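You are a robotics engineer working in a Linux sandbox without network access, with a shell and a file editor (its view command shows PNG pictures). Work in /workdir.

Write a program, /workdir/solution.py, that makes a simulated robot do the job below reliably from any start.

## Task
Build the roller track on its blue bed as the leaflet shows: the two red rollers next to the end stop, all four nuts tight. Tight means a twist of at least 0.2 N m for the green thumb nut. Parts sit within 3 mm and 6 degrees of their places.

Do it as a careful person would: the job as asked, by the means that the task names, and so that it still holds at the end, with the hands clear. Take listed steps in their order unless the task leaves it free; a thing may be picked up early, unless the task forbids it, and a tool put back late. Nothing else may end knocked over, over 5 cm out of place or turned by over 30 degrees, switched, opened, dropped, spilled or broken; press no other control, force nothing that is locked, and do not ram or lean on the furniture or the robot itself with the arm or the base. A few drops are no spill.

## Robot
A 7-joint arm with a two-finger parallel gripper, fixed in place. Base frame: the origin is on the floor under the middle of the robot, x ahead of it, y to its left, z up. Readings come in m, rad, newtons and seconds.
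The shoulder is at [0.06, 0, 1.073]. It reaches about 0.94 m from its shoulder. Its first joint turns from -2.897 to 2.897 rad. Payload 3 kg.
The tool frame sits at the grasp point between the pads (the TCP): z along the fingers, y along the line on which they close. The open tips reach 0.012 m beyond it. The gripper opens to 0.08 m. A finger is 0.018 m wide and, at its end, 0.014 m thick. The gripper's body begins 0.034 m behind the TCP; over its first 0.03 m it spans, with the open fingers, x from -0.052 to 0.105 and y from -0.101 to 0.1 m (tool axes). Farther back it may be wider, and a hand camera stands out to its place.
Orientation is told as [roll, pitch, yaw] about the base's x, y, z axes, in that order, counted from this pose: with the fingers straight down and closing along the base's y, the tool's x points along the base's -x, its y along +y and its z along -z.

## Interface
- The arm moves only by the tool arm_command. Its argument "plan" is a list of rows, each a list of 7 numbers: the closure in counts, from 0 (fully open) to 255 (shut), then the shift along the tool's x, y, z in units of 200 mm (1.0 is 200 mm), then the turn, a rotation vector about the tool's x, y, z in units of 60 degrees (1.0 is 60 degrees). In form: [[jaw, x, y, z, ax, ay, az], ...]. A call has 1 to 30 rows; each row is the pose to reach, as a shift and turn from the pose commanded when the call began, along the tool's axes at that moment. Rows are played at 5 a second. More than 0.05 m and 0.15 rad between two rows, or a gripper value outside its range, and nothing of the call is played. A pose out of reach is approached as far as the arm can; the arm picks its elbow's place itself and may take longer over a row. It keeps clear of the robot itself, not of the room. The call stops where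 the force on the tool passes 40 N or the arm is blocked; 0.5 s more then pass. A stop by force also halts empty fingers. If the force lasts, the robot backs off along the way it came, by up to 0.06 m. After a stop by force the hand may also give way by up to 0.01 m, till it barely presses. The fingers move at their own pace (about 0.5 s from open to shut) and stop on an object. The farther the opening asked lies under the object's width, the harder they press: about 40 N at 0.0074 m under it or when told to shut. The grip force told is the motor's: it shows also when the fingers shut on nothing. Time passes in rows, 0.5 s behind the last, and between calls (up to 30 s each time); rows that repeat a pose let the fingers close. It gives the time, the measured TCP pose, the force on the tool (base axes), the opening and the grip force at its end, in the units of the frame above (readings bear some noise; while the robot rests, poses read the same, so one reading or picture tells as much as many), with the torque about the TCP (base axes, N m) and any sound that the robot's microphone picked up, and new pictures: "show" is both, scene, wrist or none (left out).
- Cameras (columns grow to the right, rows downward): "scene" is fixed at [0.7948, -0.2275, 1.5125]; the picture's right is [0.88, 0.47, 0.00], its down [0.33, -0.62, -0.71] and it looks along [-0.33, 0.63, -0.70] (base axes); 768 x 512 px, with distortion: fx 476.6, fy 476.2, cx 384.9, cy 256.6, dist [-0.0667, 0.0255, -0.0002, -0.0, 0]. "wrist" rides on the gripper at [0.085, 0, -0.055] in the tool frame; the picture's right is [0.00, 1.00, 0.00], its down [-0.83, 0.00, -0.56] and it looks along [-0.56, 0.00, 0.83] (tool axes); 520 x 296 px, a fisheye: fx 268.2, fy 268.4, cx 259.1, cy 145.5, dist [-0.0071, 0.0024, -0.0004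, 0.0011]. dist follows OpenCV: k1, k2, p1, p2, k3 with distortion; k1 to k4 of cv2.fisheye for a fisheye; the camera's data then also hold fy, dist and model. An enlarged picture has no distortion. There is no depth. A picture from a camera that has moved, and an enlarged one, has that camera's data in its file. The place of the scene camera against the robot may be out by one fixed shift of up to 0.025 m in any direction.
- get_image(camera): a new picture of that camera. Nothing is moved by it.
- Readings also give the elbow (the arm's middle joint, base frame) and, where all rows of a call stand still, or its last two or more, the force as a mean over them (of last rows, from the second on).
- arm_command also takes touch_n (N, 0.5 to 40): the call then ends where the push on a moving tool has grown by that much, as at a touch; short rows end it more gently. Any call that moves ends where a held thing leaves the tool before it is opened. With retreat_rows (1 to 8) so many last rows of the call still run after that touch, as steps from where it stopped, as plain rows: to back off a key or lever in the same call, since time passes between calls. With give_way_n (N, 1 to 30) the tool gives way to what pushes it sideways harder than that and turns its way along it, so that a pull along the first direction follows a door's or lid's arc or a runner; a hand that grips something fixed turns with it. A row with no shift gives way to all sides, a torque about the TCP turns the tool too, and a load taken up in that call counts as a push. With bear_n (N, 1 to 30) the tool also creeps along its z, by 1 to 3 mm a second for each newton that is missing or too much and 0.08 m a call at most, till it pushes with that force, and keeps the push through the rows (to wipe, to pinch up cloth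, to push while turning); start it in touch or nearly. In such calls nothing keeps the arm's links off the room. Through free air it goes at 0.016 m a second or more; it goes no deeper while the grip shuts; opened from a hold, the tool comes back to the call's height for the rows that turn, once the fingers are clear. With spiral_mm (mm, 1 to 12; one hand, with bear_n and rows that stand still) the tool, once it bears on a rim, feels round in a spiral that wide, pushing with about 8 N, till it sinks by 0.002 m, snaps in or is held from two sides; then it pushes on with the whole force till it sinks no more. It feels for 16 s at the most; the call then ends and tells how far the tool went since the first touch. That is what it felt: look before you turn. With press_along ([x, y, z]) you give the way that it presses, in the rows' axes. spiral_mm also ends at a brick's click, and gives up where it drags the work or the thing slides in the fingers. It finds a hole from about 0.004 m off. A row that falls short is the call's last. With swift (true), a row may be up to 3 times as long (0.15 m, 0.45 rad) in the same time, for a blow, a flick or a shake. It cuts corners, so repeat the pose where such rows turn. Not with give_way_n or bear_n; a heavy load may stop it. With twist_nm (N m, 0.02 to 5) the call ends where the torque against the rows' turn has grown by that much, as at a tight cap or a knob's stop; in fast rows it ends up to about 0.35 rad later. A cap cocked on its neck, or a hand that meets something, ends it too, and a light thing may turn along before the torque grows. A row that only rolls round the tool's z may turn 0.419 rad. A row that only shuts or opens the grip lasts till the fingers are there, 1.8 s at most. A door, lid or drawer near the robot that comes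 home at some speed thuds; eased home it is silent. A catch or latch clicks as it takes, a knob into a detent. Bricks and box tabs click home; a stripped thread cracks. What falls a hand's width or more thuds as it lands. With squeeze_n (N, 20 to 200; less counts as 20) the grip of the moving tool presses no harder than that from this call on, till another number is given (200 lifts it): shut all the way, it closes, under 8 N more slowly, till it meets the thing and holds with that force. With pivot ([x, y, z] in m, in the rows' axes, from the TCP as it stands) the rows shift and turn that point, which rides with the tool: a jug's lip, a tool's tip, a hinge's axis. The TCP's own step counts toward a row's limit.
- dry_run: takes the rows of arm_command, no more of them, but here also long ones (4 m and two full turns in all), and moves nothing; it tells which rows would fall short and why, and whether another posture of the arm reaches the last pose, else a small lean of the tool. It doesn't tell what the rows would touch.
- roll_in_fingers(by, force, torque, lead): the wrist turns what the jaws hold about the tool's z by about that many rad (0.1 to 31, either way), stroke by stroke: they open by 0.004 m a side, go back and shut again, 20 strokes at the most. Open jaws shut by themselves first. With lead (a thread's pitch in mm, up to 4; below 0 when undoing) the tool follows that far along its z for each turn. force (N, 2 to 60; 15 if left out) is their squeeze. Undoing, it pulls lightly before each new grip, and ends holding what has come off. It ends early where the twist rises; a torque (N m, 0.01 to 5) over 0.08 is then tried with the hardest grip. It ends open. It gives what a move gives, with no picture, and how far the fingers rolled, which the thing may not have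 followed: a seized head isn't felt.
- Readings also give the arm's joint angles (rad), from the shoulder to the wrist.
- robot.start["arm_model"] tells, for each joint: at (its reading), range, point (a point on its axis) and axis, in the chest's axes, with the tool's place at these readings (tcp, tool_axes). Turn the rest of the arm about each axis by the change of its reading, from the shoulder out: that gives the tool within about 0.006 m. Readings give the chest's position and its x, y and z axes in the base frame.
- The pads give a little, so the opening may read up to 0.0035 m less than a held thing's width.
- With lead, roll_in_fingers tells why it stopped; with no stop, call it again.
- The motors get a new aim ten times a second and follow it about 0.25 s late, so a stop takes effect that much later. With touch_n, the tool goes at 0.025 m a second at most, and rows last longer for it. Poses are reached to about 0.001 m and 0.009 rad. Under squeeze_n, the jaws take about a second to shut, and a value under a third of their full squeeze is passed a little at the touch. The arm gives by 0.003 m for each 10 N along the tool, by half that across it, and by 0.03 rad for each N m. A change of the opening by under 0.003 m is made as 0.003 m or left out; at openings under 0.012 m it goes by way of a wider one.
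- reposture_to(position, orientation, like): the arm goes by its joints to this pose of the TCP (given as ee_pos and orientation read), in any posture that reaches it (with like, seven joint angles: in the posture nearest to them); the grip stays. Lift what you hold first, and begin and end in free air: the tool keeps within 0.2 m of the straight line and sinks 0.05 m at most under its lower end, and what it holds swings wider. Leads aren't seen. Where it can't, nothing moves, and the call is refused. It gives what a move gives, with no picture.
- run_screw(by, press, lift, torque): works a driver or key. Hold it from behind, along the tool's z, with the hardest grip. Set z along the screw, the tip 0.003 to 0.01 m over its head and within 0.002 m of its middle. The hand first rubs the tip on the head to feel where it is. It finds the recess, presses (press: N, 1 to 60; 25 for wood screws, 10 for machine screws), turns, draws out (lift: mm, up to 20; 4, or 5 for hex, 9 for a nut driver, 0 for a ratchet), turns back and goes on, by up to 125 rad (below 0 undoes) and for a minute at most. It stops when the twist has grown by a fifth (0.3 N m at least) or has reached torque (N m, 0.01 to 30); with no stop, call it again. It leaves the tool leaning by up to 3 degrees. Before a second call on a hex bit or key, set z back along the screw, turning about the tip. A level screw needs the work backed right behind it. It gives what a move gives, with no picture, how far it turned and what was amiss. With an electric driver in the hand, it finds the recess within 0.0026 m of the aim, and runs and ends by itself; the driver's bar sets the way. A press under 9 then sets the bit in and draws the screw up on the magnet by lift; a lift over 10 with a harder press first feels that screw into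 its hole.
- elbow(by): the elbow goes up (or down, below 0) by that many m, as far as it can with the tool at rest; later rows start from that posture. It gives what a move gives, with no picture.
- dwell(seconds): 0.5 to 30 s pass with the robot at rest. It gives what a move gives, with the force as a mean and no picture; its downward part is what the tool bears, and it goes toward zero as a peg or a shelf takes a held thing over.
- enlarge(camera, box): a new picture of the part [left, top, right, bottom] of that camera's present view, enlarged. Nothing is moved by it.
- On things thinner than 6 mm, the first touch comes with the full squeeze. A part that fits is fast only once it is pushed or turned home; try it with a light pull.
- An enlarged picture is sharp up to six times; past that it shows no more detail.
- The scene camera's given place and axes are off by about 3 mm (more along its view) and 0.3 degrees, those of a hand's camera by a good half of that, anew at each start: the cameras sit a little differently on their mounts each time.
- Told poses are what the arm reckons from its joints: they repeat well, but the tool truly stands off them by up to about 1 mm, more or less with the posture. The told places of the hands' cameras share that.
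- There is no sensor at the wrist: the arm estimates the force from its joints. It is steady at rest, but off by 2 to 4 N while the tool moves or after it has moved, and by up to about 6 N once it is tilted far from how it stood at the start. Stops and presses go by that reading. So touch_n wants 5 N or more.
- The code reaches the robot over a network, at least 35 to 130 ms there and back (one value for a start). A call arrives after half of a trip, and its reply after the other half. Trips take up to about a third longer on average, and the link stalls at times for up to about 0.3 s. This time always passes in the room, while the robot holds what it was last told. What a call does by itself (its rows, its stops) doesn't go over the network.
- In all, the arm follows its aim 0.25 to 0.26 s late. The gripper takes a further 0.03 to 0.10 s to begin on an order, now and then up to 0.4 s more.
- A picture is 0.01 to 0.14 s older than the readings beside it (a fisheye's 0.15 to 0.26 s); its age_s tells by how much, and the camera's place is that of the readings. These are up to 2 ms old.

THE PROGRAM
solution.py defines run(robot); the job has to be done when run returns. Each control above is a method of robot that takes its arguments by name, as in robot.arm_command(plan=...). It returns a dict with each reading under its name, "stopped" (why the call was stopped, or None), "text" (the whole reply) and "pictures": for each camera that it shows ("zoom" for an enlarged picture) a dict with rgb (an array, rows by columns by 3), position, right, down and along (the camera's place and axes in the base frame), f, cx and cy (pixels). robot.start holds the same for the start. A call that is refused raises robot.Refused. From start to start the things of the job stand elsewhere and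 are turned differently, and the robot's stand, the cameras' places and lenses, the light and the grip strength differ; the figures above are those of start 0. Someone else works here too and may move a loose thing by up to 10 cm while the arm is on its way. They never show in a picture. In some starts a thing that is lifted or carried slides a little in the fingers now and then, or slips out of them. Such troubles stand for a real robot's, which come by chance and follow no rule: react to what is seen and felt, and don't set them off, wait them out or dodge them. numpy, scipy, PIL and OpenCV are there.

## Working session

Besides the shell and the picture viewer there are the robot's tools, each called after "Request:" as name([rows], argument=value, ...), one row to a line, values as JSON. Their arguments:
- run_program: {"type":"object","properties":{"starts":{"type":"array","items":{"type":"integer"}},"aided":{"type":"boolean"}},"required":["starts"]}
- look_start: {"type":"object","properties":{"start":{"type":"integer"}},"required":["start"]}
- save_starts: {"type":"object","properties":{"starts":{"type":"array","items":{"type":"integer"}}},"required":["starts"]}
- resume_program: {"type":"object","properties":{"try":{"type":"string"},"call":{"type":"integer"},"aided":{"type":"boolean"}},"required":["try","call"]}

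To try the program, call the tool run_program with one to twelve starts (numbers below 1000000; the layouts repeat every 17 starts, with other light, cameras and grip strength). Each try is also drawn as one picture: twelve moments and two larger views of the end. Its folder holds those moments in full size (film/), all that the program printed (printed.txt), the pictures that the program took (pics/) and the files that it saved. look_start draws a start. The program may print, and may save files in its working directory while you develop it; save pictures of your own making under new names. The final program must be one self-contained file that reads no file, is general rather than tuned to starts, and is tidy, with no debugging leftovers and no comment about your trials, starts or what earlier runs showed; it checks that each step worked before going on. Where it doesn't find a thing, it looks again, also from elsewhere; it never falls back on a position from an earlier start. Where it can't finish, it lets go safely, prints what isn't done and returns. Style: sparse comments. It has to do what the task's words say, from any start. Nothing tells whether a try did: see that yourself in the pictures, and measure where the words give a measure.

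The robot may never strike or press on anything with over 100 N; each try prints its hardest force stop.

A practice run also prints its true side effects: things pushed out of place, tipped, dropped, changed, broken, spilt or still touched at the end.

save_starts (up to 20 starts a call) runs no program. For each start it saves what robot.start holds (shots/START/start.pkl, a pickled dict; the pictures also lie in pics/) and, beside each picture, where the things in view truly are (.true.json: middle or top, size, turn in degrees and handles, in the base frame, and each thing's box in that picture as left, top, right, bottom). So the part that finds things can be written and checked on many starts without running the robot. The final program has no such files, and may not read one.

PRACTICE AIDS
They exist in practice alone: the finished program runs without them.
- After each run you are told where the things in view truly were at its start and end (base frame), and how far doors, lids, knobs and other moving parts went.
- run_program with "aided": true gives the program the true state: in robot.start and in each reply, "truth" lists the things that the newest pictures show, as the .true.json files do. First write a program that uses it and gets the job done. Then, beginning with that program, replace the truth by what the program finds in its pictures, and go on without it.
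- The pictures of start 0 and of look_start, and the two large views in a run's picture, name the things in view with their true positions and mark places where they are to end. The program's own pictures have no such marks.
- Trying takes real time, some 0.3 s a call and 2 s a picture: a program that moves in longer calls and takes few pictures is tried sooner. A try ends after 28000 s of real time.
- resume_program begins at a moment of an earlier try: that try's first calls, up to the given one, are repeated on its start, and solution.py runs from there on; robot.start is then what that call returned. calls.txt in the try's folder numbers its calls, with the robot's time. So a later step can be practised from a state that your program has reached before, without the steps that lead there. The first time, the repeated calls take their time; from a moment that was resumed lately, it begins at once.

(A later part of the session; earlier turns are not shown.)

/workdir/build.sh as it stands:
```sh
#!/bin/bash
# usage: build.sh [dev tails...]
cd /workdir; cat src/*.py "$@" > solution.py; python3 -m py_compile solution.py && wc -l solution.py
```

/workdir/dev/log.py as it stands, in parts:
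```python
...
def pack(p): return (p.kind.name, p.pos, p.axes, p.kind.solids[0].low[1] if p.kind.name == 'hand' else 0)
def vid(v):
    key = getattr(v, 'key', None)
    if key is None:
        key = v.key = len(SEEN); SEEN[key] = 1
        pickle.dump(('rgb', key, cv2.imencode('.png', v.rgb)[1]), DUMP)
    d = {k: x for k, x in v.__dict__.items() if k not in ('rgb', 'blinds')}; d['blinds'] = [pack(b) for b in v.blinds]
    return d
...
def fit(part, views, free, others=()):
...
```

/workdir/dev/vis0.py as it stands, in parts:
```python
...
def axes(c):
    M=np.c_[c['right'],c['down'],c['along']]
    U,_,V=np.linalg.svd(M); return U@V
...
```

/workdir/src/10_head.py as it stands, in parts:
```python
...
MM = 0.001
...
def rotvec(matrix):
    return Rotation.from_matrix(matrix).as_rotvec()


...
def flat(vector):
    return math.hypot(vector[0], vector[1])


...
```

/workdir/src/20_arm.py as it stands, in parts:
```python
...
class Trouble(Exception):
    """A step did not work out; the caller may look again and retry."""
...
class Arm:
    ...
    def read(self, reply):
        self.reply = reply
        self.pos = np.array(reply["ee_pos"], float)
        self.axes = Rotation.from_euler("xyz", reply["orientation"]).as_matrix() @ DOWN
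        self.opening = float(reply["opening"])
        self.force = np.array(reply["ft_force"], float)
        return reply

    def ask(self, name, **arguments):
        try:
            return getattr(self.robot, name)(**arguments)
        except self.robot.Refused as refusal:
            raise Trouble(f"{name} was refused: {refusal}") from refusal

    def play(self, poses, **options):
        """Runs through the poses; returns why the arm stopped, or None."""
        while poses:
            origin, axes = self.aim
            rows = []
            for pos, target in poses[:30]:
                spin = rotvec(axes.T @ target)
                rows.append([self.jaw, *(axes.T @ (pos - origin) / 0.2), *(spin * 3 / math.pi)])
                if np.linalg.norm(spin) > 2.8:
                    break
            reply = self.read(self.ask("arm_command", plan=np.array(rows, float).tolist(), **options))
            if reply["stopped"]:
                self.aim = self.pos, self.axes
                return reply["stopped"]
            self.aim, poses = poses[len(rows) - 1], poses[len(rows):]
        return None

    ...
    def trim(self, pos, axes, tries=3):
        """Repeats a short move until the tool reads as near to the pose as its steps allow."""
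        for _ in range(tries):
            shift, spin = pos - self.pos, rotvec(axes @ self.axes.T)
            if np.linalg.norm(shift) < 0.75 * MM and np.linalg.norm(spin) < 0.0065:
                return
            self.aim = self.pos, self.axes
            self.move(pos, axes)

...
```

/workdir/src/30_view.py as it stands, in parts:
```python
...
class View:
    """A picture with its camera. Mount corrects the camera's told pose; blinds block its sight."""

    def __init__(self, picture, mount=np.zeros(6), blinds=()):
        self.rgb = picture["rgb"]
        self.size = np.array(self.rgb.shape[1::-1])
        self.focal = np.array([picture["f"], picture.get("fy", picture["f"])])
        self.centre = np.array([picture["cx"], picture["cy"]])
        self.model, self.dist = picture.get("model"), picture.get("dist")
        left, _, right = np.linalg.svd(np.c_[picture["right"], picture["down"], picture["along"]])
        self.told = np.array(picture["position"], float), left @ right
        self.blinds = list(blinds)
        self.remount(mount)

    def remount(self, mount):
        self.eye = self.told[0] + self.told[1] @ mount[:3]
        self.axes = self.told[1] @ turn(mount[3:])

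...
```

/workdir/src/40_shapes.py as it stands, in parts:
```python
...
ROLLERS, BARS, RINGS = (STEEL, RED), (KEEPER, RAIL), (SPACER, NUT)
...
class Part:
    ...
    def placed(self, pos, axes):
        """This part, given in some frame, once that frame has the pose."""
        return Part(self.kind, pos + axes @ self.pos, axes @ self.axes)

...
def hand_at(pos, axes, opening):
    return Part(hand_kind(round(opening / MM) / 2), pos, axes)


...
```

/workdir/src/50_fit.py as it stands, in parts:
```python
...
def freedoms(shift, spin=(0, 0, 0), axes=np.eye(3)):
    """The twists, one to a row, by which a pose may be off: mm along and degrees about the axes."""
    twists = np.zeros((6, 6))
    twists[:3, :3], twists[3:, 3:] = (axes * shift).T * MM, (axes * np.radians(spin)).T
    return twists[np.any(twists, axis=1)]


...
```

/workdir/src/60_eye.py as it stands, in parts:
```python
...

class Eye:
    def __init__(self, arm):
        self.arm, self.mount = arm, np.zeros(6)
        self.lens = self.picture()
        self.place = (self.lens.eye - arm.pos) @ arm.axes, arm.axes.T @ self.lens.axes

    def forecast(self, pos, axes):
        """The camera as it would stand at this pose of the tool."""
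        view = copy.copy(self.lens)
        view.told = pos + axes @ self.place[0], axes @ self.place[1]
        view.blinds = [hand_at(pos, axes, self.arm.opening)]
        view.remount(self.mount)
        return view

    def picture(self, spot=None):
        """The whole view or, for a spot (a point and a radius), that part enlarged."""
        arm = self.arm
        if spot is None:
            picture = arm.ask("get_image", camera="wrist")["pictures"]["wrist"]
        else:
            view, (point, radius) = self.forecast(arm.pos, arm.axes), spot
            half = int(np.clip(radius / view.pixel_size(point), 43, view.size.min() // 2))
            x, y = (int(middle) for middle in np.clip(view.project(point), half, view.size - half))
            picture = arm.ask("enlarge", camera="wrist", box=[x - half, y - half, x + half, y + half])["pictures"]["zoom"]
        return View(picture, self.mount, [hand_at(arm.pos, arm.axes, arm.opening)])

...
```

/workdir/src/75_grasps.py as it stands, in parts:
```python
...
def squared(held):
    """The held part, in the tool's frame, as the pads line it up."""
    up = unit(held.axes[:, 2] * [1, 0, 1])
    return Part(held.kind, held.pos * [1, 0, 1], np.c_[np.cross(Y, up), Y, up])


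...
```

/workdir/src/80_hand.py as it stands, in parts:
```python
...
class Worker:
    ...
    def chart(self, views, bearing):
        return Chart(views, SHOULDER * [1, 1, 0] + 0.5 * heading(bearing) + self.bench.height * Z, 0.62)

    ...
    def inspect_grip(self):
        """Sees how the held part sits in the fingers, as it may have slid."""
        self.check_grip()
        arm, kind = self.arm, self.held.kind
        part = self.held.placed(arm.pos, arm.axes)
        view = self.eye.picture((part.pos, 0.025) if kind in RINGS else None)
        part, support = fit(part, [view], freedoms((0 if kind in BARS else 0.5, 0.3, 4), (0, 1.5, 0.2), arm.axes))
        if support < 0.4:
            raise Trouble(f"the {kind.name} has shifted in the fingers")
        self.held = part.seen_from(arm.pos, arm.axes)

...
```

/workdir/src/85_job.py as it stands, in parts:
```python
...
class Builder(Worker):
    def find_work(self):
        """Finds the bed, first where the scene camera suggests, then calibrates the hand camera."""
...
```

```bash
cd /workdir; python3 - <<'EOF'
import re
def sub(path, old, new):
    s=open(path).read(); assert s.count(old)==1, (path, old, s.count(old)); open(path,'w').write(s.replace(old,new))
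sub('src/60_eye.py','''class Eye:
    def __init__(self, arm):
        self.arm, self.mount = arm, np.zeros(6)
        self.lens = self.picture()
        self.place = (self.lens.eye - arm.pos) @ arm.axes, arm.axes.T @ self.lens.axes

    def forecast(self, pos, axes):
        """The camera as it would stand at this pose of the tool."""
        view = copy.copy(self.lens)
        view.told = pos + axes @ self.place[0], axes @ self.place[1]
        view.blinds = [hand_at(pos, axes, self.arm.opening)]
        view.remount(self.mount)
        return view
''','''class Eye:
    """The camera's pose is reckoned from the tool's, so that the two agree."""

    def __init__(self, arm):
        self.arm, self.mount = arm, np.zeros(6)
        self.lens = View(arm.ask("get_image", camera="wrist")["pictures"]["wrist"])
        self.place = (self.lens.eye - arm.pos) @ arm.axes, arm.axes.T @ self.lens.axes

    def posed(self, view, pos, axes):
        view.told = pos + axes @ self.place[0], axes @ self.place[1]
        view.blinds = [hand_at(pos, axes, self.arm.opening)]
        view.remount(self.mount)
        return view

    def forecast(self, pos, axes):
        return self.posed(copy.copy(self.lens), pos, axes)
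''')
sub('src/60_eye.py','return View(picture, self.mount, [hand_at(arm.pos, arm.axes, arm.opening)])','return self.posed(View(picture), arm.pos, arm.axes)')
sub('src/30_view.py','def __init__(self, picture, mount=np.zeros(6), blinds=()):','def __init__(self, picture):')
sub('src/30_view.py','''        self.blinds = list(blinds)
        self.remount(mount)
''','''        self.blinds = []
        self.remount(np.zeros(6))
''')
sub('src/80_hand.py','''        part = self.held.placed(arm.pos, arm.axes)
        view = self.eye.picture((part.pos, 0.025) if kind in RINGS else None)
        part, support = fit(part, [view], freedoms((0 if kind in BARS else 0.5, 0.3, 4), (0, 1.5, 0.2), arm.axes))''','''        part = squared(self.held).placed(arm.pos, arm.axes)
        view = self.eye.picture((part.pos, 0.025) if kind in RINGS else None)
        part, support = fit(part, [view], freedoms((0 if kind in BARS else 0.5, 0.7, 4), (0, 1.5, 0.25), arm.axes))''')
sub('src/20_arm.py','''            if reply["stopped"]:
                self.aim = self.pos, self.axes
''','''            if reply["stopped"]:
                self.aim = self.pos, self.axes
                if "left the tool" in reply["stopped"]:
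                    raise Trouble("the part slipped out of the fingers")
''')
sub('src/20_arm.py','''        """Repeats a short move until the tool reads as near to the pose as its steps allow."""
        for _ in range(tries):
            shift, spin = pos - self.pos, rotvec(axes @ self.axes.T)
            if np.linalg.norm(shift) < 0.75 * MM and np.linalg.norm(spin) < 0.0065:
                return
''','''        """Repeats a short move until the tool reads as squarely over the pose as its steps allow."""
        for _ in range(tries):
            if flat(pos - self.pos) < 0.65 * MM and np.abs(rotvec(axes @ self.axes.T)).max() < 0.0055:
                return
''')
EOF
cat > dev/survey_only.py <<'EOF'
def _build(self):
    self.find_work()
    b = self.bench
    pickle.dump(dict(height=b.height, bed=pack(b.bed), leaflet=b.leaflet and pack(b.leaflet), loose=[pack(p) for p in b.loose], views=[vid(v) for v in b.chart.views]), open('bench.pkl', 'wb')); DUMP.flush()
    print(len(b.loose), bool(b.leaflet))
Builder.build = _build
EOF
./build.sh dev/log.py dev/survey_only.py
```

```text
1389 solution.py
```

Request:
run_program(starts=[340,341,342,343,344,345,346,347,348])

```text
start 340: the program ran to its end; ended at 100 s after 50 calls; force stops 0; side effects: none; picture: runs/019_start340/film.png
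truly, at the start (base frame, m): track bed middle [0.519, 0.534, 0.783], turned -52.0 degrees; steel roller middle [0.166, 0.627, 0.764], turned -131.0 degrees; steel roller middle [0.351, 0.837, 0.764], turned -131.0 degrees; steel roller middle [0.24, 0.711, 0.764], turned -131.0 degrees; steel roller middle [0.277, 0.753, 0.764], turned -131.0 degrees; red brake roller middle [0.203, 0.669, 0.764], turned -131.0 degrees; red brake roller middle [0.314, 0.795, 0.764], turned -131.0 degrees; keeper bar middle [0.342, 0.365, 0.753], turned -50.0 degrees; yellow guide rail middle [0.396, 0.409, 0.756], turned -50.0 degrees; keeper bar middle [0.369, 0.387, 0.753], turned -50.0 degrees; yellow guide rail middle [0.424, 0.432, 0.756], turned -50.0 degrees; short spacer middle [0.571, 0.161, 0.749], turned 46.0 degrees; short spacer middle [0.783, 0.141, 0.749], turned 177.0 degrees; short spacer middle [0.526, 0.165, 0.749], turned 42.0 degrees; short spacer middle [0.797, 0.445, 0.749], turned -49.0 degrees; end stop middle [0.636, 0.228, 0.77], turned 33.0 degrees
truly, at the end (base frame, m): track bed middle [0.519, 0.534, 0.783], turned -52.0 degrees; steel roller middle [0.166, 0.627, 0.764], turned -131.0 degrees; keeper bar middle [0.342, 0.365, 0.753], turned -50.0 degrees; yellow guide rail middle [0.396, 0.409, 0.756], turned -50.0 degrees; keeper bar middle [0.369, 0.387, 0.753], turned -50.0 degrees; yellow guide rail middle [0.424, 0.432, 0.756], turned -50.0 degrees; short spacer middle [0.571, 0.161, 0.749], turned 46.0 degrees; short spacer middle [0.783, 0.141, 0.749], turned 177.0 degrees; short spacer middle [0.526, 0.165, 0.749], turned 42.0 degrees; end stop middle [0.636, 0.228, 0.77], turned 33.0 degrees; green thumb nut middle [0.545, 0.219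, 0.747], turned 112.0 degrees; green thumb nut middle [0.625, 0.335, 0.747], turned 148.0 degrees; green thumb nut middle [0.704, 0.397, 0.747], turned 80.0 degrees; green thumb nut middle [0.736, 0.341, 0.747], turned 172.0 degrees; lamp driver middle [0.799, 0.0, 0.752], turned 41.0 degrees; remote middle [0.905, 0.106, 0.748], turned -40.0 degrees
19 True

start 341: the program ran to its end; ended at 104 s after 50 calls; force stops 0; side effects: none; picture: runs/019_start341/film.png
truly, at the start (base frame, m): track bed middle [0.481, 0.545, 0.783], turned -42.0 degrees; steel roller middle [0.117, 0.6, 0.764], turned -134.0 degrees; steel roller middle [0.311, 0.802, 0.764], turned -134.0 degrees; steel roller middle [0.195, 0.681, 0.764], turned -134.0 degrees; steel roller middle [0.234, 0.721, 0.764], turned -134.0 degrees; red brake roller middle [0.156, 0.64, 0.764], turned -134.0 degrees; red brake roller middle [0.273, 0.761, 0.764], turned -134.0 degrees; keeper bar middle [0.319, 0.399, 0.753], turned -44.0 degrees; yellow guide rail middle [0.367, 0.45, 0.756], turned -44.0 degrees; keeper bar middle [0.343, 0.424, 0.753], turned -44.0 degrees; yellow guide rail middle [0.392, 0.476, 0.756], turned -44.0 degrees; short spacer middle [0.675, 0.191, 0.749], turned 76.0 degrees; short spacer middle [0.76, 0.371, 0.749], turned 67.0 degrees; short spacer middle [0.628, 0.291, 0.749], turned 110.0 degrees; short spacer middle [0.779, 0.114, 0.749], turned -143.0 degrees; end stop middle [0.544, 0.181, 0.77], turned -6.0 degrees
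truly, at the end (base frame, m): track bed middle [0.481, 0.545, 0.783], turned -42.0 degrees; steel roller middle [0.117, 0.6, 0.764], turned -134.0 degrees; steel roller middle [0.311, 0.802, 0.764], turned -134.0 degrees; steel roller middle [0.195, 0.681, 0.764], turned -134.0 degrees; steel roller middle [0.234, 0.721, 0.764], turned -134.0 degrees; red brake roller middle [0.156, 0.64, 0.764], turned -134.0 degrees; red brake roller middle [0.273, 0.761, 0.764], turned -134.0 degrees; keeper bar middle [0.319, 0.399, 0.753], turned -44.0 degrees; yellow guide rail middle [0.367, 0.45, 0.756], turned -44.0 degrees; keeper bar middle [0.343, 0.424, 0.753], turned -44.0 degrees; yellow guide rail middle [0.392, 0.476, 0.756], turned -44.0 degrees; short spacer middle [0.675, 0.191, 0.749], turned 76.0 degrees; short spacer middle [0.76, 0.371, 0.749], turned 67.0 degrees; short spacer middle [0.628, 0.291, 0.749], turned 110.0 degrees; short spacer middle [0.779, 0.114, 0.749], turned -143.0 degrees; end stop middle [0.544, 0.181, 0.77], turned -6.0 degrees
19 True

start 342: the program ran to its end; ended at 104 s after 50 calls; force stops 0; side effects: none; picture: runs/019_start342/film.png
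truly, at the start (base frame, m): track bed middle [0.589, 0.363, 0.783], turned -43.0 degrees; steel roller middle [0.282, 0.496, 0.764], turned -137.0 degrees; steel roller middle [0.486, 0.688, 0.764], turned -137.0 degrees; steel roller middle [0.364, 0.573, 0.764], turned -137.0 degrees; steel roller middle [0.404, 0.611, 0.764], turned -137.0 degrees; red brake roller middle [0.323, 0.534, 0.764], turned -137.0 degrees; red brake roller middle [0.445, 0.65, 0.764], turned -137.0 degrees; keeper bar middle [0.416, 0.218, 0.753], turned -49.0 degrees; yellow guide rail middle [0.469, 0.263, 0.756], turned -49.0 degrees; keeper bar middle [0.442, 0.24, 0.753], turned -49.0 degrees; yellow guide rail middle [0.496, 0.287, 0.756], turned -49.0 degrees; short spacer middle [0.902, -0.06, 0.749], turned 100.0 degrees; short spacer middle [0.749, -0.128, 0.749], turned -70.0 degrees; short spacer middle [0.648, -0.022, 0.749], turned -135.0 degrees; short spacer middle [0.837, 0.2, 0.749], turned 114.0 degrees; end stop middle [0.779, -0.051, 0.77], turned -67.0 degrees
truly, at the end (base frame, m): track bed middle [0.589, 0.363, 0.783], turned -43.0 degrees; steel roller middle [0.282, 0.496, 0.764], turned -137.0 degrees; steel roller middle [0.486, 0.688, 0.764], turned -137.0 degrees; steel roller middle [0.364, 0.573, 0.764], turned -137.0 degrees; steel roller middle [0.404, 0.611, 0.764], turned -137.0 degrees; red brake roller middle [0.323, 0.534, 0.764], turned -137.0 degrees; red brake roller middle [0.445, 0.65, 0.764], turned -137.0 degrees; keeper bar middle [0.416, 0.218, 0.753], turned -49.0 degrees; yellow guide rail middle [0.469, 0.263, 0.756], turned -49.0 degrees; keeper bar middle [0.442, 0.24, 0.753], turned -49.0 degrees; yellow guide rail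 middle [0.496, 0.287, 0.756], turned -49.0 degrees; short spacer middle [0.902, -0.06, 0.749], turned 100.0 degrees; short spacer middle [0.749, -0.128, 0.749], turned -70.0 degrees; short spacer middle [0.648, -0.022, 0.749], turned -135.0 degrees; short spacer middle [0.837, 0.2, 0.749], turned 114.0 degrees; end stop middle [0.779, -0.051, 0.77], turned -67.0 degrees
19 True

start 343: the program ran to its end; ended at 101 s after 49 calls; force stops 0; side effects: none; picture: runs/019_start343/film.png
truly, at the start (base frame, m): track bed middle [0.435, 0.502, 0.783], turned -44.0 degrees; steel roller middle [0.099, 0.65, 0.764], turned -134.0 degrees; steel roller middle [0.294, 0.851, 0.764], turned -134.0 degrees; steel roller middle [0.177, 0.731, 0.764], turned -134.0 degrees; steel roller middle [0.216, 0.771, 0.764], turned -134.0 degrees; red brake roller middle [0.138, 0.69, 0.764], turned -134.0 degrees; red brake roller middle [0.255, 0.811, 0.764], turned -134.0 degrees; keeper bar middle [0.266, 0.34, 0.753], turned -46.0 degrees; yellow guide rail middle [0.316, 0.389, 0.756], turned -46.0 degrees; keeper bar middle [0.291, 0.364, 0.753], turned -46.0 degrees; yellow guide rail middle [0.217, 0.61, 0.746], turned 41.0 degrees; short spacer middle [0.443, 0.152, 0.749], turned -6.0 degrees; short spacer middle [0.564, 0.549, 0.749], turned 66.0 degrees; short spacer middle [0.56, 0.329, 0.749], turned -154.0 degrees; short spacer middle [0.48, 0.126, 0.749], turned 20.0 degrees; end stop middle [0.612, 0.175, 0.77], turned -144.0 degrees
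truly, at the end (base frame, m): track bed middle [0.435, 0.502, 0.783], turned -44.0 degrees; steel roller middle [0.099, 0.65, 0.764], turned -134.0 degrees; steel roller middle [0.294, 0.851, 0.764], turned -134.0 degrees; steel roller middle [0.177, 0.731, 0.764], turned -134.0 degrees; steel roller middle [0.216, 0.771, 0.764], turned -134.0 degrees; red brake roller middle [0.138, 0.69, 0.764], turned -134.0 degrees; red brake roller middle [0.255, 0.811, 0.764], turned -134.0 degrees; keeper bar middle [0.266, 0.34, 0.753], turned -46.0 degrees; yellow guide rail middle [0.316, 0.389, 0.756], turned -46.0 degrees; keeper bar middle [0.291, 0.364, 0.753], turned -46.0 degrees; yellow guide rail middle [0.217, 0.61, 0.746], turned 41.0 degrees; short spacer middle [0.443, 0.152, 0.749], turned -6.0 degrees; short spacer middle [0.564, 0.549, 0.749], turned 66.0 degrees; short spacer middle [0.56, 0.329, 0.749], turned -154.0 degrees; short spacer middle [0.48, 0.126, 0.749], turned 20.0 degrees; end stop middle [0.612, 0.175, 0.77], turned -144.0 degrees
19 True

start 344: the program ran to its end; ended at 105 s after 50 calls; force stops 0; side effects: none; picture: runs/019_start344/film.png
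truly, at the start (base frame, m): track bed middle [0.791, 0.085, 0.783], turned -102.0 degrees; steel roller middle [0.55, 0.384, 0.764], turned -179.0 degrees; steel roller middle [0.83, 0.387, 0.764], turned -179.0 degrees; steel roller middle [0.662, 0.385, 0.764], turned -179.0 degrees; steel roller middle [0.718, 0.386, 0.764], turned -179.0 degrees; red brake roller middle [0.606, 0.385, 0.764], turned -179.0 degrees; red brake roller middle [0.774, 0.387, 0.764], turned -179.0 degrees; keeper bar middle [0.539, 0.063, 0.753], turned -87.0 degrees; yellow guide rail middle [0.609, 0.066, 0.756], turned -87.0 degrees; keeper bar middle [0.574, 0.064, 0.753], turned -87.0 degrees; yellow guide rail middle [0.645, 0.068, 0.756], turned -87.0 degrees; short spacer middle [0.819, -0.411, 0.749], turned 152.0 degrees; short spacer middle [0.623, -0.328, 0.749], turned 99.0 degrees; short spacer middle [0.553, -0.26, 0.749], turned 179.0 degrees; short spacer middle [0.638, -0.253, 0.749], turned -18.0 degrees; end stop middle [0.797, -0.333, 0.77], turned 6.0 degrees
truly, at the end (base frame, m): track bed middle [0.791, 0.085, 0.783], turned -102.0 degrees; steel roller middle [0.55, 0.384, 0.764], turned -179.0 degrees; steel roller middle [0.83, 0.387, 0.764], turned -179.0 degrees; steel roller middle [0.662, 0.385, 0.764], turned -179.0 degrees; steel roller middle [0.718, 0.386, 0.764], turned -179.0 degrees; red brake roller middle [0.606, 0.385, 0.764], turned -179.0 degrees; red brake roller middle [0.774, 0.387, 0.764], turned -179.0 degrees; keeper bar middle [0.539, 0.063, 0.753], turned -87.0 degrees; yellow guide rail middle [0.609, 0.066, 0.756], turned -87.0 degrees; keeper bar middle [0.574, 0.064, 0.753], turned -87.0 degrees; yellow guide rail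 middle [0.645, 0.068, 0.756], turned -87.0 degrees; short spacer middle [0.819, -0.411, 0.749], turned 152.0 degrees; short spacer middle [0.623, -0.328, 0.749], turned 99.0 degrees; short spacer middle [0.553, -0.26, 0.749], turned 179.0 degrees; short spacer middle [0.638, -0.253, 0.749], turned -18.0 degrees; end stop middle [0.797, -0.333, 0.77], turned 6.0 degrees
19 True

start 345: the program ran to its end; ended at 104 s after 49 calls; force stops 0; side effects: none; picture: runs/019_start345/film.png
truly, at the start (base frame, m): track bed middle [0.538, 0.473, 0.783], turned -45.0 degrees; steel roller middle [0.175, 0.608, 0.764], turned -141.0 degrees; steel roller middle [0.394, 0.783, 0.764], turned -141.0 degrees; steel roller middle [0.263, 0.678, 0.764], turned -141.0 degrees; steel roller middle [0.306, 0.713, 0.764], turned -141.0 degrees; red brake roller middle [0.219, 0.643, 0.764], turned -141.0 degrees; red brake roller middle [0.35, 0.748, 0.764], turned -141.0 degrees; keeper bar middle [0.37, 0.335, 0.753], turned -42.0 degrees; yellow guide rail middle [0.417, 0.387, 0.756], turned -42.0 degrees; keeper bar middle [0.393, 0.361, 0.753], turned -42.0 degrees; yellow guide rail middle [0.332, 0.569, 0.746], turned 48.0 degrees; short spacer middle [0.683, 0.042, 0.749], turned 19.0 degrees; short spacer middle [0.561, 0.275, 0.749], turned 127.0 degrees; short spacer middle [0.507, 0.219, 0.749], turned 54.0 degrees; short spacer middle [0.538, 0.143, 0.749], turned 142.0 degrees; end stop middle [0.832, 0.178, 0.77], turned 94.0 degrees
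truly, at the end (base frame, m): track bed middle [0.538, 0.473, 0.783], turned -45.0 degrees; steel roller middle [0.394, 0.783, 0.764], turned -141.0 degrees; red brake roller middle [0.35, 0.748, 0.764], turned -141.0 degrees; keeper bar middle [0.37, 0.335, 0.753], turned -42.0 degrees; yellow guide rail middle [0.417, 0.387, 0.756], turned -42.0 degrees; keeper bar middle [0.393, 0.361, 0.753], turned -42.0 degrees; yellow guide rail middle [0.332, 0.569, 0.746], turned 48.0 degrees; short spacer middle [0.683, 0.042, 0.749], turned 19.0 degrees; short spacer middle [0.561, 0.275, 0.749], turned 127.0 degrees; short spacer middle [0.507, 0.219, 0.749], turned 54.0 degrees; short spacer middle [0.538, 0.143, 0.749], turned 142.0 degrees; end stop middle [0.832, 0.178, 0.77], turned 94.0 degrees; green thumb nut middle [0.628, 0.218, 0.747], turned 102.0 degrees; green thumb nut middle [0.576, 0.186, 0.747], turned 139.0 degrees; green thumb nut middle [0.689, 0.499, 0.747], turned 23.0 degrees; green thumb nut middle [0.861, 0.334, 0.747], turned -53.0 degrees
19 True

start 346: the program ran to its end; ended at 102 s after 49 calls; force stops 0; side effects: none; picture: runs/019_start346/film.png
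truly, at the start (base frame, m): track bed middle [0.554, 0.535, 0.783], turned -41.0 degrees; steel roller middle [0.194, 0.586, 0.764], turned -125.0 degrees; steel roller middle [0.356, 0.814, 0.764], turned -125.0 degrees; steel roller middle [0.259, 0.677, 0.764], turned -125.0 degrees; steel roller middle [0.291, 0.723, 0.764], turned -125.0 degrees; red brake roller middle [0.226, 0.632, 0.764], turned -125.0 degrees; red brake roller middle [0.324, 0.768, 0.764], turned -125.0 degrees; keeper bar middle [0.385, 0.379, 0.753], turned -42.0 degrees; yellow guide rail middle [0.432, 0.431, 0.756], turned -42.0 degrees; keeper bar middle [0.409, 0.405, 0.753], turned -42.0 degrees; yellow guide rail middle [0.457, 0.458, 0.756], turned -42.0 degrees; short spacer middle [0.733, 0.368, 0.749], turned 126.0 degrees; short spacer middle [0.543, 0.276, 0.749], turned 171.0 degrees; short spacer middle [0.832, 0.217, 0.749], turned 83.0 degrees; short spacer middle [0.548, 0.199, 0.749], turned -174.0 degrees; end stop middle [0.669, 0.181, 0.77], turned -157.0 degrees
truly, at the end (base frame, m): track bed middle [0.554, 0.535, 0.783], turned -41.0 degrees; steel roller middle [0.194, 0.586, 0.764], turned -125.0 degrees; steel roller middle [0.356, 0.814, 0.764], turned -125.0 degrees; steel roller middle [0.259, 0.677, 0.764], turned -125.0 degrees; steel roller middle [0.291, 0.723, 0.764], turned -125.0 degrees; red brake roller middle [0.226, 0.632, 0.764], turned -125.0 degrees; red brake roller middle [0.324, 0.768, 0.764], turned -125.0 degrees; keeper bar middle [0.385, 0.379, 0.753], turned -42.0 degrees; yellow guide rail middle [0.432, 0.431, 0.756], turned -42.0 degrees; keeper bar middle [0.409, 0.405, 0.753], turned -42.0 degrees; yellow guide rail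 middle [0.457, 0.458, 0.756], turned -42.0 degrees; short spacer middle [0.733, 0.368, 0.749], turned 126.0 degrees; short spacer middle [0.543, 0.276, 0.749], turned 171.0 degrees; short spacer middle [0.832, 0.217, 0.749], turned 83.0 degrees; short spacer middle [0.548, 0.199, 0.749], turned -174.0 degrees; end stop middle [0.669, 0.181, 0.77], turned -157.0 degrees
19 True

start 347: the program ran to its end; ended at 99 s after 49 calls; force stops 0; side effects: none; picture: runs/019_start347/film.png
truly, at the start (base frame, m): track bed middle [0.399, 0.538, 0.783], turned -44.0 degrees; steel roller middle [0.0, 0.63, 0.764], turned -145.0 degrees; steel roller middle [0.229, 0.791, 0.764], turned -145.0 degrees; steel roller middle [0.092, 0.695, 0.764], turned -145.0 degrees; steel roller middle [0.138, 0.727, 0.764], turned -145.0 degrees; red brake roller middle [0.046, 0.663, 0.764], turned -145.0 degrees; red brake roller middle [0.183, 0.759, 0.764], turned -145.0 degrees; keeper bar middle [0.206, 0.398, 0.753], turned -45.0 degrees; yellow guide rail middle [0.256, 0.447, 0.756], turned -45.0 degrees; keeper bar middle [0.231, 0.422, 0.753], turned -45.0 degrees; yellow guide rail middle [0.281, 0.472, 0.756], turned -45.0 degrees; short spacer middle [0.486, 0.265, 0.749], turned -107.0 degrees; short spacer middle [0.688, 0.423, 0.749], turned 108.0 degrees; short spacer middle [0.474, 0.317, 0.749], turned 95.0 degrees; short spacer middle [0.629, 0.3, 0.749], turned -13.0 degrees; end stop middle [0.684, 0.224, 0.77], turned 177.0 degrees
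truly, at the end (base frame, m): track bed middle [0.399, 0.538, 0.783], turned -44.0 degrees; steel roller middle [0.0, 0.63, 0.764], turned -145.0 degrees; steel roller middle [0.092, 0.695, 0.764], turned -145.0 degrees; steel roller middle [0.138, 0.727, 0.764], turned -145.0 degrees; red brake roller middle [0.046, 0.663, 0.764], turned -145.0 degrees; keeper bar middle [0.206, 0.398, 0.753], turned -45.0 degrees; yellow guide rail middle [0.256, 0.447, 0.756], turned -45.0 degrees; keeper bar middle [0.231, 0.422, 0.753], turned -45.0 degrees; yellow guide rail middle [0.281, 0.472, 0.756], turned -45.0 degrees; short spacer middle [0.486, 0.265, 0.749], turned -107.0 degrees; short spacer middle [0.688, 0.423, 0.749], turned 108.0 degrees; short spacer middle [0.474, 0.317, 0.749], turned 95.0 degrees; short spacer middle [0.629, 0.3, 0.749], turned -13.0 degrees; end stop middle [0.684, 0.224, 0.77], turned 177.0 degrees; green thumb nut middle [0.412, 0.314, 0.747], turned 118.0 degrees; green thumb nut middle [0.534, 0.334, 0.747], turned -43.0 degrees
19 True

start 348: the program ran to its end; ended at 106 s after 50 calls; force stops 0; side effects: none; picture: runs/019_start348/film.png
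truly, at the start (base frame, m): track bed middle [0.533, 0.407, 0.783], turned -46.0 degrees; steel roller middle [0.196, 0.495, 0.764], turned -126.0 degrees; steel roller middle [0.361, 0.721, 0.764], turned -126.0 degrees; steel roller middle [0.262, 0.585, 0.764], turned -126.0 degrees; steel roller middle [0.295, 0.63, 0.764], turned -126.0 degrees; red brake roller middle [0.229, 0.54, 0.764], turned -126.0 degrees; red brake roller middle [0.328, 0.675, 0.764], turned -126.0 degrees; keeper bar middle [0.392, 0.243, 0.753], turned -43.0 degrees; yellow guide rail middle [0.441, 0.294, 0.756], turned -43.0 degrees; keeper bar middle [0.417, 0.269, 0.753], turned -43.0 degrees; yellow guide rail middle [0.465, 0.321, 0.756], turned -43.0 degrees; short spacer middle [0.819, -0.027, 0.749], turned 70.0 degrees; short spacer middle [0.434, 0.151, 0.749], turned -139.0 degrees; short spacer middle [0.705, 0.393, 0.749], turned -51.0 degrees; short spacer middle [0.536, 0.085, 0.749], turned 51.0 degrees; end stop middle [0.632, 0.064, 0.77], turned -52.0 degrees
truly, at the end (base frame, m): track bed middle [0.533, 0.407, 0.783], turned -46.0 degrees; steel roller middle [0.361, 0.721, 0.764], turned -126.0 degrees; steel roller middle [0.262, 0.585, 0.764], turned -126.0 degrees; steel roller middle [0.295, 0.63, 0.764], turned -126.0 degrees; red brake roller middle [0.328, 0.675, 0.764], turned -126.0 degrees; keeper bar middle [0.392, 0.243, 0.753], turned -43.0 degrees; yellow guide rail middle [0.441, 0.294, 0.756], turned -43.0 degrees; keeper bar middle [0.417, 0.269, 0.753], turned -43.0 degrees; yellow guide rail middle [0.465, 0.321, 0.756], turned -43.0 degrees; short spacer middle [0.819, -0.027, 0.749], turned 70.0 degrees; short spacer middle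 [0.434, 0.151, 0.749], turned -139.0 degrees; short spacer middle [0.705, 0.393, 0.749], turned -51.0 degrees; short spacer middle [0.536, 0.085, 0.749], turned 51.0 degrees; end stop middle [0.632, 0.064, 0.77], turned -52.0 degrees; green thumb nut middle [0.593, 0.123, 0.747], turned 129.0 degrees; green thumb nut middle [0.664, 0.153, 0.747], turned 127.0 degrees
19 True
```

Request:
run_program(starts=[349,350,351,352,353,354,355,356])

```text
start 349: the program ran to its end; ended at 105 s after 50 calls; force stops 0; side effects: none; picture: runs/020_start349/film.png
truly, at the start (base frame, m): track bed middle [0.51, 0.467, 0.783], turned -42.0 degrees; steel roller middle [0.176, 0.549, 0.764], turned -127.0 degrees; steel roller middle [0.346, 0.772, 0.764], turned -127.0 degrees; steel roller middle [0.244, 0.638, 0.764], turned -127.0 degrees; steel roller middle [0.278, 0.683, 0.764], turned -127.0 degrees; red brake roller middle [0.21, 0.594, 0.764], turned -127.0 degrees; red brake roller middle [0.312, 0.727, 0.764], turned -127.0 degrees; keeper bar middle [0.331, 0.302, 0.753], turned -54.0 degrees; yellow guide rail middle [0.388, 0.342, 0.756], turned -54.0 degrees; keeper bar middle [0.359, 0.322, 0.753], turned -54.0 degrees; yellow guide rail middle [0.417, 0.363, 0.756], turned -54.0 degrees; short spacer middle [0.735, 0.289, 0.749], turned -124.0 degrees; short spacer middle [0.826, 0.125, 0.749], turned -79.0 degrees; short spacer middle [0.757, 0.343, 0.749], turned -44.0 degrees; short spacer middle [0.512, 0.197, 0.749], turned 117.0 degrees; end stop middle [0.571, 0.123, 0.77], turned -130.0 degrees
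truly, at the end (base frame, m): track bed middle [0.51, 0.467, 0.783], turned -42.0 degrees; steel roller middle [0.176, 0.549, 0.764], turned -127.0 degrees; steel roller middle [0.346, 0.772, 0.764], turned -127.0 degrees; steel roller middle [0.244, 0.638, 0.764], turned -127.0 degrees; steel roller middle [0.278, 0.683, 0.764], turned -127.0 degrees; red brake roller middle [0.312, 0.727, 0.764], turned -127.0 degrees; keeper bar middle [0.331, 0.302, 0.753], turned -54.0 degrees; yellow guide rail middle [0.388, 0.342, 0.756], turned -54.0 degrees; keeper bar middle [0.359, 0.322, 0.753], turned -54.0 degrees; yellow guide rail middle [0.417, 0.363, 0.756], turned -54.0 degrees; short spacer middle [0.735, 0.289, 0.749], turned -124.0 degrees; short spacer middle [0.826, 0.125, 0.749], turned -79.0 degrees; short spacer middle [0.757, 0.343, 0.749], turned -44.0 degrees; short spacer middle [0.512, 0.197, 0.749], turned 117.0 degrees; end stop middle [0.571, 0.123, 0.77], turned -130.0 degrees; green thumb nut middle [0.689, 0.258, 0.747], turned -140.0 degrees
19 True

start 350: the program ran to its end; ended at 100 s after 50 calls; force stops 0; side effects: none; picture: runs/020_start350/film.png
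truly, at the start (base frame, m): track bed middle [0.438, 0.438, 0.783], turned -45.0 degrees; steel roller middle [0.121, 0.538, 0.764], turned -132.0 degrees; steel roller middle [0.308, 0.747, 0.764], turned -132.0 degrees; steel roller middle [0.196, 0.621, 0.764], turned -132.0 degrees; steel roller middle [0.233, 0.663, 0.764], turned -132.0 degrees; red brake roller middle [0.158, 0.58, 0.764], turned -132.0 degrees; red brake roller middle [0.27, 0.705, 0.764], turned -132.0 degrees; keeper bar middle [0.238, 0.301, 0.753], turned -47.0 degrees; yellow guide rail middle [0.288, 0.349, 0.756], turned -47.0 degrees; keeper bar middle [0.263, 0.325, 0.753], turned -47.0 degrees; yellow guide rail middle [0.366, 0.353, 0.747], turned -46.0 degrees; short spacer middle [0.683, 0.056, 0.749], turned -107.0 degrees; short spacer middle [0.546, 0.127, 0.749], turned -65.0 degrees; short spacer middle [0.549, 0.009, 0.749], turned 173.0 degrees; short spacer middle [0.829, 0.184, 0.749], turned 144.0 degrees; end stop middle [0.703, 0.003, 0.77], turned -54.0 degrees
truly, at the end (base frame, m): track bed middle [0.438, 0.438, 0.783], turned -45.0 degrees; steel roller middle [0.121, 0.538, 0.764], turned -132.0 degrees; steel roller middle [0.308, 0.747, 0.764], turned -132.0 degrees; steel roller middle [0.196, 0.621, 0.764], turned -132.0 degrees; steel roller middle [0.233, 0.663, 0.764], turned -132.0 degrees; red brake roller middle [0.158, 0.58, 0.764], turned -132.0 degrees; red brake roller middle [0.27, 0.705, 0.764], turned -132.0 degrees; keeper bar middle [0.238, 0.301, 0.753], turned -47.0 degrees; yellow guide rail middle [0.288, 0.349, 0.756], turned -47.0 degrees; keeper bar middle [0.263, 0.325, 0.753], turned -47.0 degrees; yellow guide rail middle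 [0.366, 0.353, 0.747], turned -46.0 degrees; short spacer middle [0.683, 0.056, 0.749], turned -107.0 degrees; short spacer middle [0.546, 0.127, 0.749], turned -65.0 degrees; short spacer middle [0.549, 0.009, 0.749], turned 173.0 degrees; short spacer middle [0.829, 0.184, 0.749], turned 144.0 degrees; end stop middle [0.703, 0.003, 0.77], turned -54.0 degrees
19 True

start 351: the program ran to its end; ended at 105 s after 50 calls; force stops 0; side effects: none; picture: runs/020_start351/film.png
truly, at the start (base frame, m): track bed middle [0.545, 0.508, 0.783], turned -38.0 degrees; steel roller middle [0.158, 0.548, 0.764], turned -134.0 degrees; steel roller middle [0.351, 0.75, 0.764], turned -134.0 degrees; steel roller middle [0.235, 0.629, 0.764], turned -134.0 degrees; steel roller middle [0.274, 0.669, 0.764], turned -134.0 degrees; red brake roller middle [0.196, 0.588, 0.764], turned -134.0 degrees; red brake roller middle [0.312, 0.71, 0.764], turned -134.0 degrees; keeper bar middle [0.433, 0.277, 0.753], turned -43.0 degrees; yellow guide rail middle [0.481, 0.328, 0.756], turned -43.0 degrees; keeper bar middle [0.457, 0.303, 0.753], turned -43.0 degrees; yellow guide rail middle [0.506, 0.354, 0.756], turned -43.0 degrees; short spacer middle [0.648, 0.085, 0.749], turned -97.0 degrees; short spacer middle [0.843, 0.188, 0.749], turned -101.0 degrees; short spacer middle [0.622, 0.287, 0.749], turned -51.0 degrees; short spacer middle [0.862, 0.296, 0.749], turned 105.0 degrees; end stop middle [0.76, 0.046, 0.77], turned 162.0 degrees
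truly, at the end (base frame, m): track bed middle [0.545, 0.508, 0.783], turned -38.0 degrees; steel roller middle [0.351, 0.75, 0.764], turned -134.0 degrees; red brake roller middle [0.312, 0.71, 0.764], turned -134.0 degrees; keeper bar middle [0.433, 0.277, 0.753], turned -43.0 degrees; yellow guide rail middle [0.481, 0.328, 0.756], turned -43.0 degrees; keeper bar middle [0.457, 0.303, 0.753], turned -43.0 degrees; yellow guide rail middle [0.506, 0.354, 0.756], turned -43.0 degrees; short spacer middle [0.648, 0.085, 0.749], turned -97.0 degrees; short spacer middle [0.843, 0.188, 0.749], turned -101.0 degrees; short spacer middle [0.622, 0.287, 0.749], turned -51.0 degrees; short spacer middle [0.862, 0.296, 0.749], turned 105.0 degrees; end stop middle [0.76, 0.046, 0.77], turned 162.0 degrees; green thumb nut middle [0.656, 0.267, 0.747], turned 131.0 degrees; green thumb nut middle [0.725, 0.211, 0.747], turned 124.0 degrees; green thumb nut middle [0.686, 0.335, 0.747], turned -157.0 degrees; green thumb nut middle [0.749, 0.261, 0.747], turned 110.0 degrees
19 True

start 352: the program ran to its end; ended at 103 s after 50 calls; force stops 0; side effects: none; picture: runs/020_start352/film.png
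truly, at the start (base frame, m): track bed middle [0.403, 0.449, 0.783], turned -39.0 degrees; steel roller middle [0.101, 0.61, 0.764], turned -135.0 degrees; steel roller middle [0.297, 0.81, 0.764], turned -135.0 degrees; steel roller middle [0.179, 0.69, 0.764], turned -135.0 degrees; steel roller middle [0.219, 0.73, 0.764], turned -135.0 degrees; red brake roller middle [0.14, 0.65, 0.764], turned -135.0 degrees; red brake roller middle [0.258, 0.77, 0.764], turned -135.0 degrees; keeper bar middle [0.243, 0.267, 0.753], turned -42.0 degrees; yellow guide rail middle [0.289, 0.319, 0.756], turned -42.0 degrees; keeper bar middle [0.266, 0.293, 0.753], turned -42.0 degrees; yellow guide rail middle [0.313, 0.346, 0.756], turned -42.0 degrees; short spacer middle [0.589, -0.032, 0.749], turned 118.0 degrees; short spacer middle [0.766, 0.178, 0.749], turned -12.0 degrees; short spacer middle [0.72, 0.067, 0.749], turned -1.0 degrees; short spacer middle [0.5, 0.217, 0.749], turned -146.0 degrees; end stop middle [0.626, 0.075, 0.77], turned -92.0 degrees
truly, at the end (base frame, m): track bed middle [0.403, 0.449, 0.783], turned -39.0 degrees; steel roller middle [0.101, 0.61, 0.764], turned -135.0 degrees; steel roller middle [0.179, 0.69, 0.764], turned -135.0 degrees; red brake roller middle [0.14, 0.65, 0.764], turned -135.0 degrees; keeper bar middle [0.243, 0.267, 0.753], turned -42.0 degrees; yellow guide rail middle [0.289, 0.319, 0.756], turned -42.0 degrees; keeper bar middle [0.266, 0.293, 0.753], turned -42.0 degrees; yellow guide rail middle [0.313, 0.346, 0.756], turned -42.0 degrees; short spacer middle [0.589, -0.032, 0.749], turned 118.0 degrees; short spacer middle [0.766, 0.178, 0.749], turned -12.0 degrees; short spacer middle [0.72, 0.067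, 0.749], turned -1.0 degrees; short spacer middle [0.5, 0.217, 0.749], turned -146.0 degrees; end stop middle [0.626, 0.075, 0.77], turned -92.0 degrees; green thumb nut middle [0.421, 0.128, 0.747], turned 170.0 degrees; green thumb nut middle [0.58, 0.165, 0.747], turned 103.0 degrees; green thumb nut middle [0.461, 0.198, 0.747], turned -25.0 degrees
19 True

start 353: the program ran to its end; ended at 104 s after 50 calls; force stops 0; side effects: none; picture: runs/020_start353/film.png
truly, at the start (base frame, m): track bed middle [0.395, 0.513, 0.783], turned 141.0 degrees; steel roller middle [0.021, 0.571, 0.764], turned -130.0 degrees; steel roller middle [0.201, 0.785, 0.764], turned -130.0 degrees; steel roller middle [0.093, 0.657, 0.764], turned -130.0 degrees; steel roller middle [0.129, 0.7, 0.764], turned -130.0 degrees; red brake roller middle [0.057, 0.614, 0.764], turned -130.0 degrees; red brake roller middle [0.165, 0.742, 0.764], turned -130.0 degrees; keeper bar middle [0.217, 0.351, 0.753], turned -45.0 degrees; yellow guide rail middle [0.267, 0.4, 0.756], turned -45.0 degrees; keeper bar middle [0.242, 0.375, 0.753], turned -45.0 degrees; yellow guide rail middle [0.381, 0.34, 0.754], turned -51.0 degrees; short spacer middle [0.369, 0.214, 0.749], turned 14.0 degrees; short spacer middle [0.727, 0.417, 0.749], turned -21.0 degrees; short spacer middle [0.636, 0.345, 0.749], turned 4.0 degrees; short spacer middle [0.693, 0.382, 0.749], turned 176.0 degrees; end stop middle [0.526, 0.131, 0.77], turned -16.0 degrees
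truly, at the end (base frame, m): track bed middle [0.395, 0.513, 0.783], turned 141.0 degrees; steel roller middle [0.021, 0.571, 0.764], turned -130.0 degrees; steel roller middle [0.201, 0.785, 0.764], turned -130.0 degrees; steel roller middle [0.093, 0.657, 0.764], turned -130.0 degrees; steel roller middle [0.129, 0.7, 0.764], turned -130.0 degrees; red brake roller middle [0.057, 0.614, 0.764], turned -130.0 degrees; red brake roller middle [0.165, 0.742, 0.764], turned -130.0 degrees; keeper bar middle [0.217, 0.351, 0.753], turned -45.0 degrees; yellow guide rail middle [0.267, 0.4, 0.756], turned -45.0 degrees; keeper bar middle [0.242, 0.375, 0.753], turned -45.0 degrees; yellow guide rail middle [0.381, 0.34, 0.754], turned -51.0 degrees; short spacer middle [0.369, 0.214, 0.749], turned 14.0 degrees; short spacer middle [0.727, 0.417, 0.749], turned -21.0 degrees; short spacer middle [0.636, 0.345, 0.749], turned 4.0 degrees; short spacer middle [0.693, 0.382, 0.749], turned 176.0 degrees; end stop middle [0.526, 0.131, 0.77], turned -16.0 degrees
19 True

start 354: the program ran to its end; ended at 99 s after 50 calls; force stops 0; side effects: none; picture: runs/020_start354/film.png
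truly, at the start (base frame, m): track bed middle [0.523, 0.413, 0.783], turned -47.0 degrees; steel roller middle [0.153, 0.505, 0.764], turned -132.0 degrees; steel roller middle [0.341, 0.712, 0.764], turned -132.0 degrees; steel roller middle [0.229, 0.588, 0.764], turned -132.0 degrees; steel roller middle [0.266, 0.629, 0.764], turned -132.0 degrees; red brake roller middle [0.191, 0.546, 0.764], turned -132.0 degrees; red brake roller middle [0.304, 0.671, 0.764], turned -132.0 degrees; keeper bar middle [0.356, 0.256, 0.753], turned -41.0 degrees; yellow guide rail middle [0.402, 0.309, 0.756], turned -41.0 degrees; keeper bar middle [0.379, 0.282, 0.753], turned -41.0 degrees; yellow guide rail middle [0.426, 0.336, 0.756], turned -41.0 degrees; short spacer middle [0.753, 0.23, 0.749], turned -8.0 degrees; short spacer middle [0.874, 0.217, 0.749], turned 106.0 degrees; short spacer middle [0.609, 0.115, 0.749], turned -70.0 degrees; short spacer middle [0.807, 0.082, 0.749], turned -36.0 degrees; end stop middle [0.702, 0.008, 0.77], turned -75.0 degrees
truly, at the end (base frame, m): track bed middle [0.523, 0.413, 0.783], turned -47.0 degrees; steel roller middle [0.153, 0.505, 0.764], turned -132.0 degrees; steel roller middle [0.341, 0.712, 0.764], turned -132.0 degrees; steel roller middle [0.229, 0.588, 0.764], turned -132.0 degrees; steel roller middle [0.266, 0.629, 0.764], turned -132.0 degrees; red brake roller middle [0.191, 0.546, 0.764], turned -132.0 degrees; red brake roller middle [0.304, 0.671, 0.764], turned -132.0 degrees; keeper bar middle [0.356, 0.256, 0.753], turned -41.0 degrees; yellow guide rail middle [0.402, 0.309, 0.756], turned -41.0 degrees; keeper bar middle [0.379, 0.282, 0.753], turned -41.0 degrees; yellow guide rail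 middle [0.426, 0.336, 0.756], turned -41.0 degrees; short spacer middle [0.874, 0.217, 0.749], turned 106.0 degrees; short spacer middle [0.609, 0.115, 0.749], turned -70.0 degrees; short spacer middle [0.807, 0.082, 0.749], turned -36.0 degrees; end stop middle [0.702, 0.008, 0.77], turned -75.0 degrees; green thumb nut middle [0.612, 0.188, 0.747], turned -125.0 degrees
19 True

start 355: the program ran to its end; ended at 104 s after 50 calls; force stops 0; side effects: none; picture: runs/020_start355/film.png
truly, at the start (base frame, m): track bed middle [0.456, 0.431, 0.783], turned -39.0 degrees; steel roller middle [0.148, 0.595, 0.764], turned -135.0 degrees; steel roller middle [0.346, 0.794, 0.764], turned -135.0 degrees; steel roller middle [0.227, 0.675, 0.764], turned -135.0 degrees; steel roller middle [0.267, 0.715, 0.764], turned -135.0 degrees; red brake roller middle [0.188, 0.635, 0.764], turned -135.0 degrees; red brake roller middle [0.306, 0.754, 0.764], turned -135.0 degrees; keeper bar middle [0.327, 0.239, 0.753], turned -47.0 degrees; yellow guide rail middle [0.377, 0.287, 0.756], turned -47.0 degrees; keeper bar middle [0.352, 0.263, 0.753], turned -47.0 degrees; yellow guide rail middle [0.404, 0.312, 0.756], turned -47.0 degrees; short spacer middle [0.765, 0.223, 0.749], turned -38.0 degrees; short spacer middle [0.675, 0.186, 0.749], turned -115.0 degrees; short spacer middle [0.634, 0.303, 0.749], turned -110.0 degrees; short spacer middle [0.45, 0.101, 0.749], turned -64.0 degrees; end stop middle [0.7, 0.051, 0.77], turned -8.0 degrees
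truly, at the end (base frame, m): track bed middle [0.456, 0.431, 0.783], turned -39.0 degrees; steel roller middle [0.346, 0.794, 0.764], turned -135.0 degrees; steel roller middle [0.267, 0.715, 0.764], turned -135.0 degrees; red brake roller middle [0.306, 0.754, 0.764], turned -135.0 degrees; keeper bar middle [0.327, 0.239, 0.753], turned -47.0 degrees; yellow guide rail middle [0.377, 0.287, 0.756], turned -47.0 degrees; keeper bar middle [0.352, 0.263, 0.753], turned -47.0 degrees; yellow guide rail middle [0.404, 0.312, 0.756], turned -47.0 degrees; short spacer middle [0.765, 0.223, 0.749], turned -38.0 degrees; short spacer middle [0.675, 0.186, 0.749], turned -115.0 degrees; short spacer middle [0.634, 0.303, 0.749], turned -110.0 degrees; short spacer middle [0.45, 0.101, 0.749], turned -64.0 degrees; end stop middle [0.7, 0.051, 0.77], turned -8.0 degrees; green thumb nut middle [0.527, 0.157, 0.747], turned -127.0 degrees; green thumb nut middle [0.555, 0.082, 0.747], turned 17.0 degrees; green thumb nut middle [0.584, 0.243, 0.747], turned -141.0 degrees
19 True

start 356: the program ran to its end; ended at 103 s after 50 calls; force stops 0; side effects: none; picture: runs/020_start356/film.png
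truly, at the start (base frame, m): track bed middle [0.443, 0.551, 0.783], turned -43.0 degrees; steel roller middle [0.075, 0.643, 0.764], turned -139.0 degrees; steel roller middle [0.287, 0.827, 0.764], turned -139.0 degrees; steel roller middle [0.16, 0.717, 0.764], turned -139.0 degrees; steel roller middle [0.202, 0.753, 0.764], turned -139.0 degrees; red brake roller middle [0.117, 0.68, 0.764], turned -139.0 degrees; red brake roller middle [0.244, 0.79, 0.764], turned -139.0 degrees; keeper bar middle [0.258, 0.368, 0.753], turned -45.0 degrees; yellow guide rail middle [0.308, 0.418, 0.756], turned -45.0 degrees; keeper bar middle [0.283, 0.393, 0.753], turned -45.0 degrees; yellow guide rail middle [0.391, 0.394, 0.755], turned 131.0 degrees; short spacer middle [0.447, 0.199, 0.749], turned 160.0 degrees; short spacer middle [0.591, 0.392, 0.749], turned -173.0 degrees; short spacer middle [0.631, 0.312, 0.749], turned -28.0 degrees; short spacer middle [0.563, 0.215, 0.749], turned -151.0 degrees; end stop middle [0.641, 0.208, 0.77], turned 148.0 degrees
truly, at the end (base frame, m): track bed middle [0.443, 0.551, 0.783], turned -43.0 degrees; steel roller middle [0.075, 0.643, 0.764], turned -139.0 degrees; steel roller middle [0.287, 0.827, 0.764], turned -139.0 degrees; steel roller middle [0.16, 0.717, 0.764], turned -139.0 degrees; steel roller middle [0.202, 0.753, 0.764], turned -139.0 degrees; red brake roller middle [0.117, 0.68, 0.764], turned -139.0 degrees; red brake roller middle [0.244, 0.79, 0.764], turned -139.0 degrees; keeper bar middle [0.258, 0.368, 0.753], turned -45.0 degrees; yellow guide rail middle [0.308, 0.418, 0.756], turned -45.0 degrees; keeper bar middle [0.283, 0.393, 0.753], turned -45.0 degrees; yellow guide rail middle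 [0.391, 0.394, 0.755], turned 131.0 degrees; short spacer middle [0.447, 0.199, 0.749], turned 160.0 degrees; short spacer middle [0.591, 0.392, 0.749], turned -173.0 degrees; short spacer middle [0.631, 0.312, 0.749], turned -28.0 degrees; short spacer middle [0.563, 0.215, 0.749], turned -151.0 degrees; end stop middle [0.641, 0.208, 0.77], turned 148.0 degrees
19 True
```

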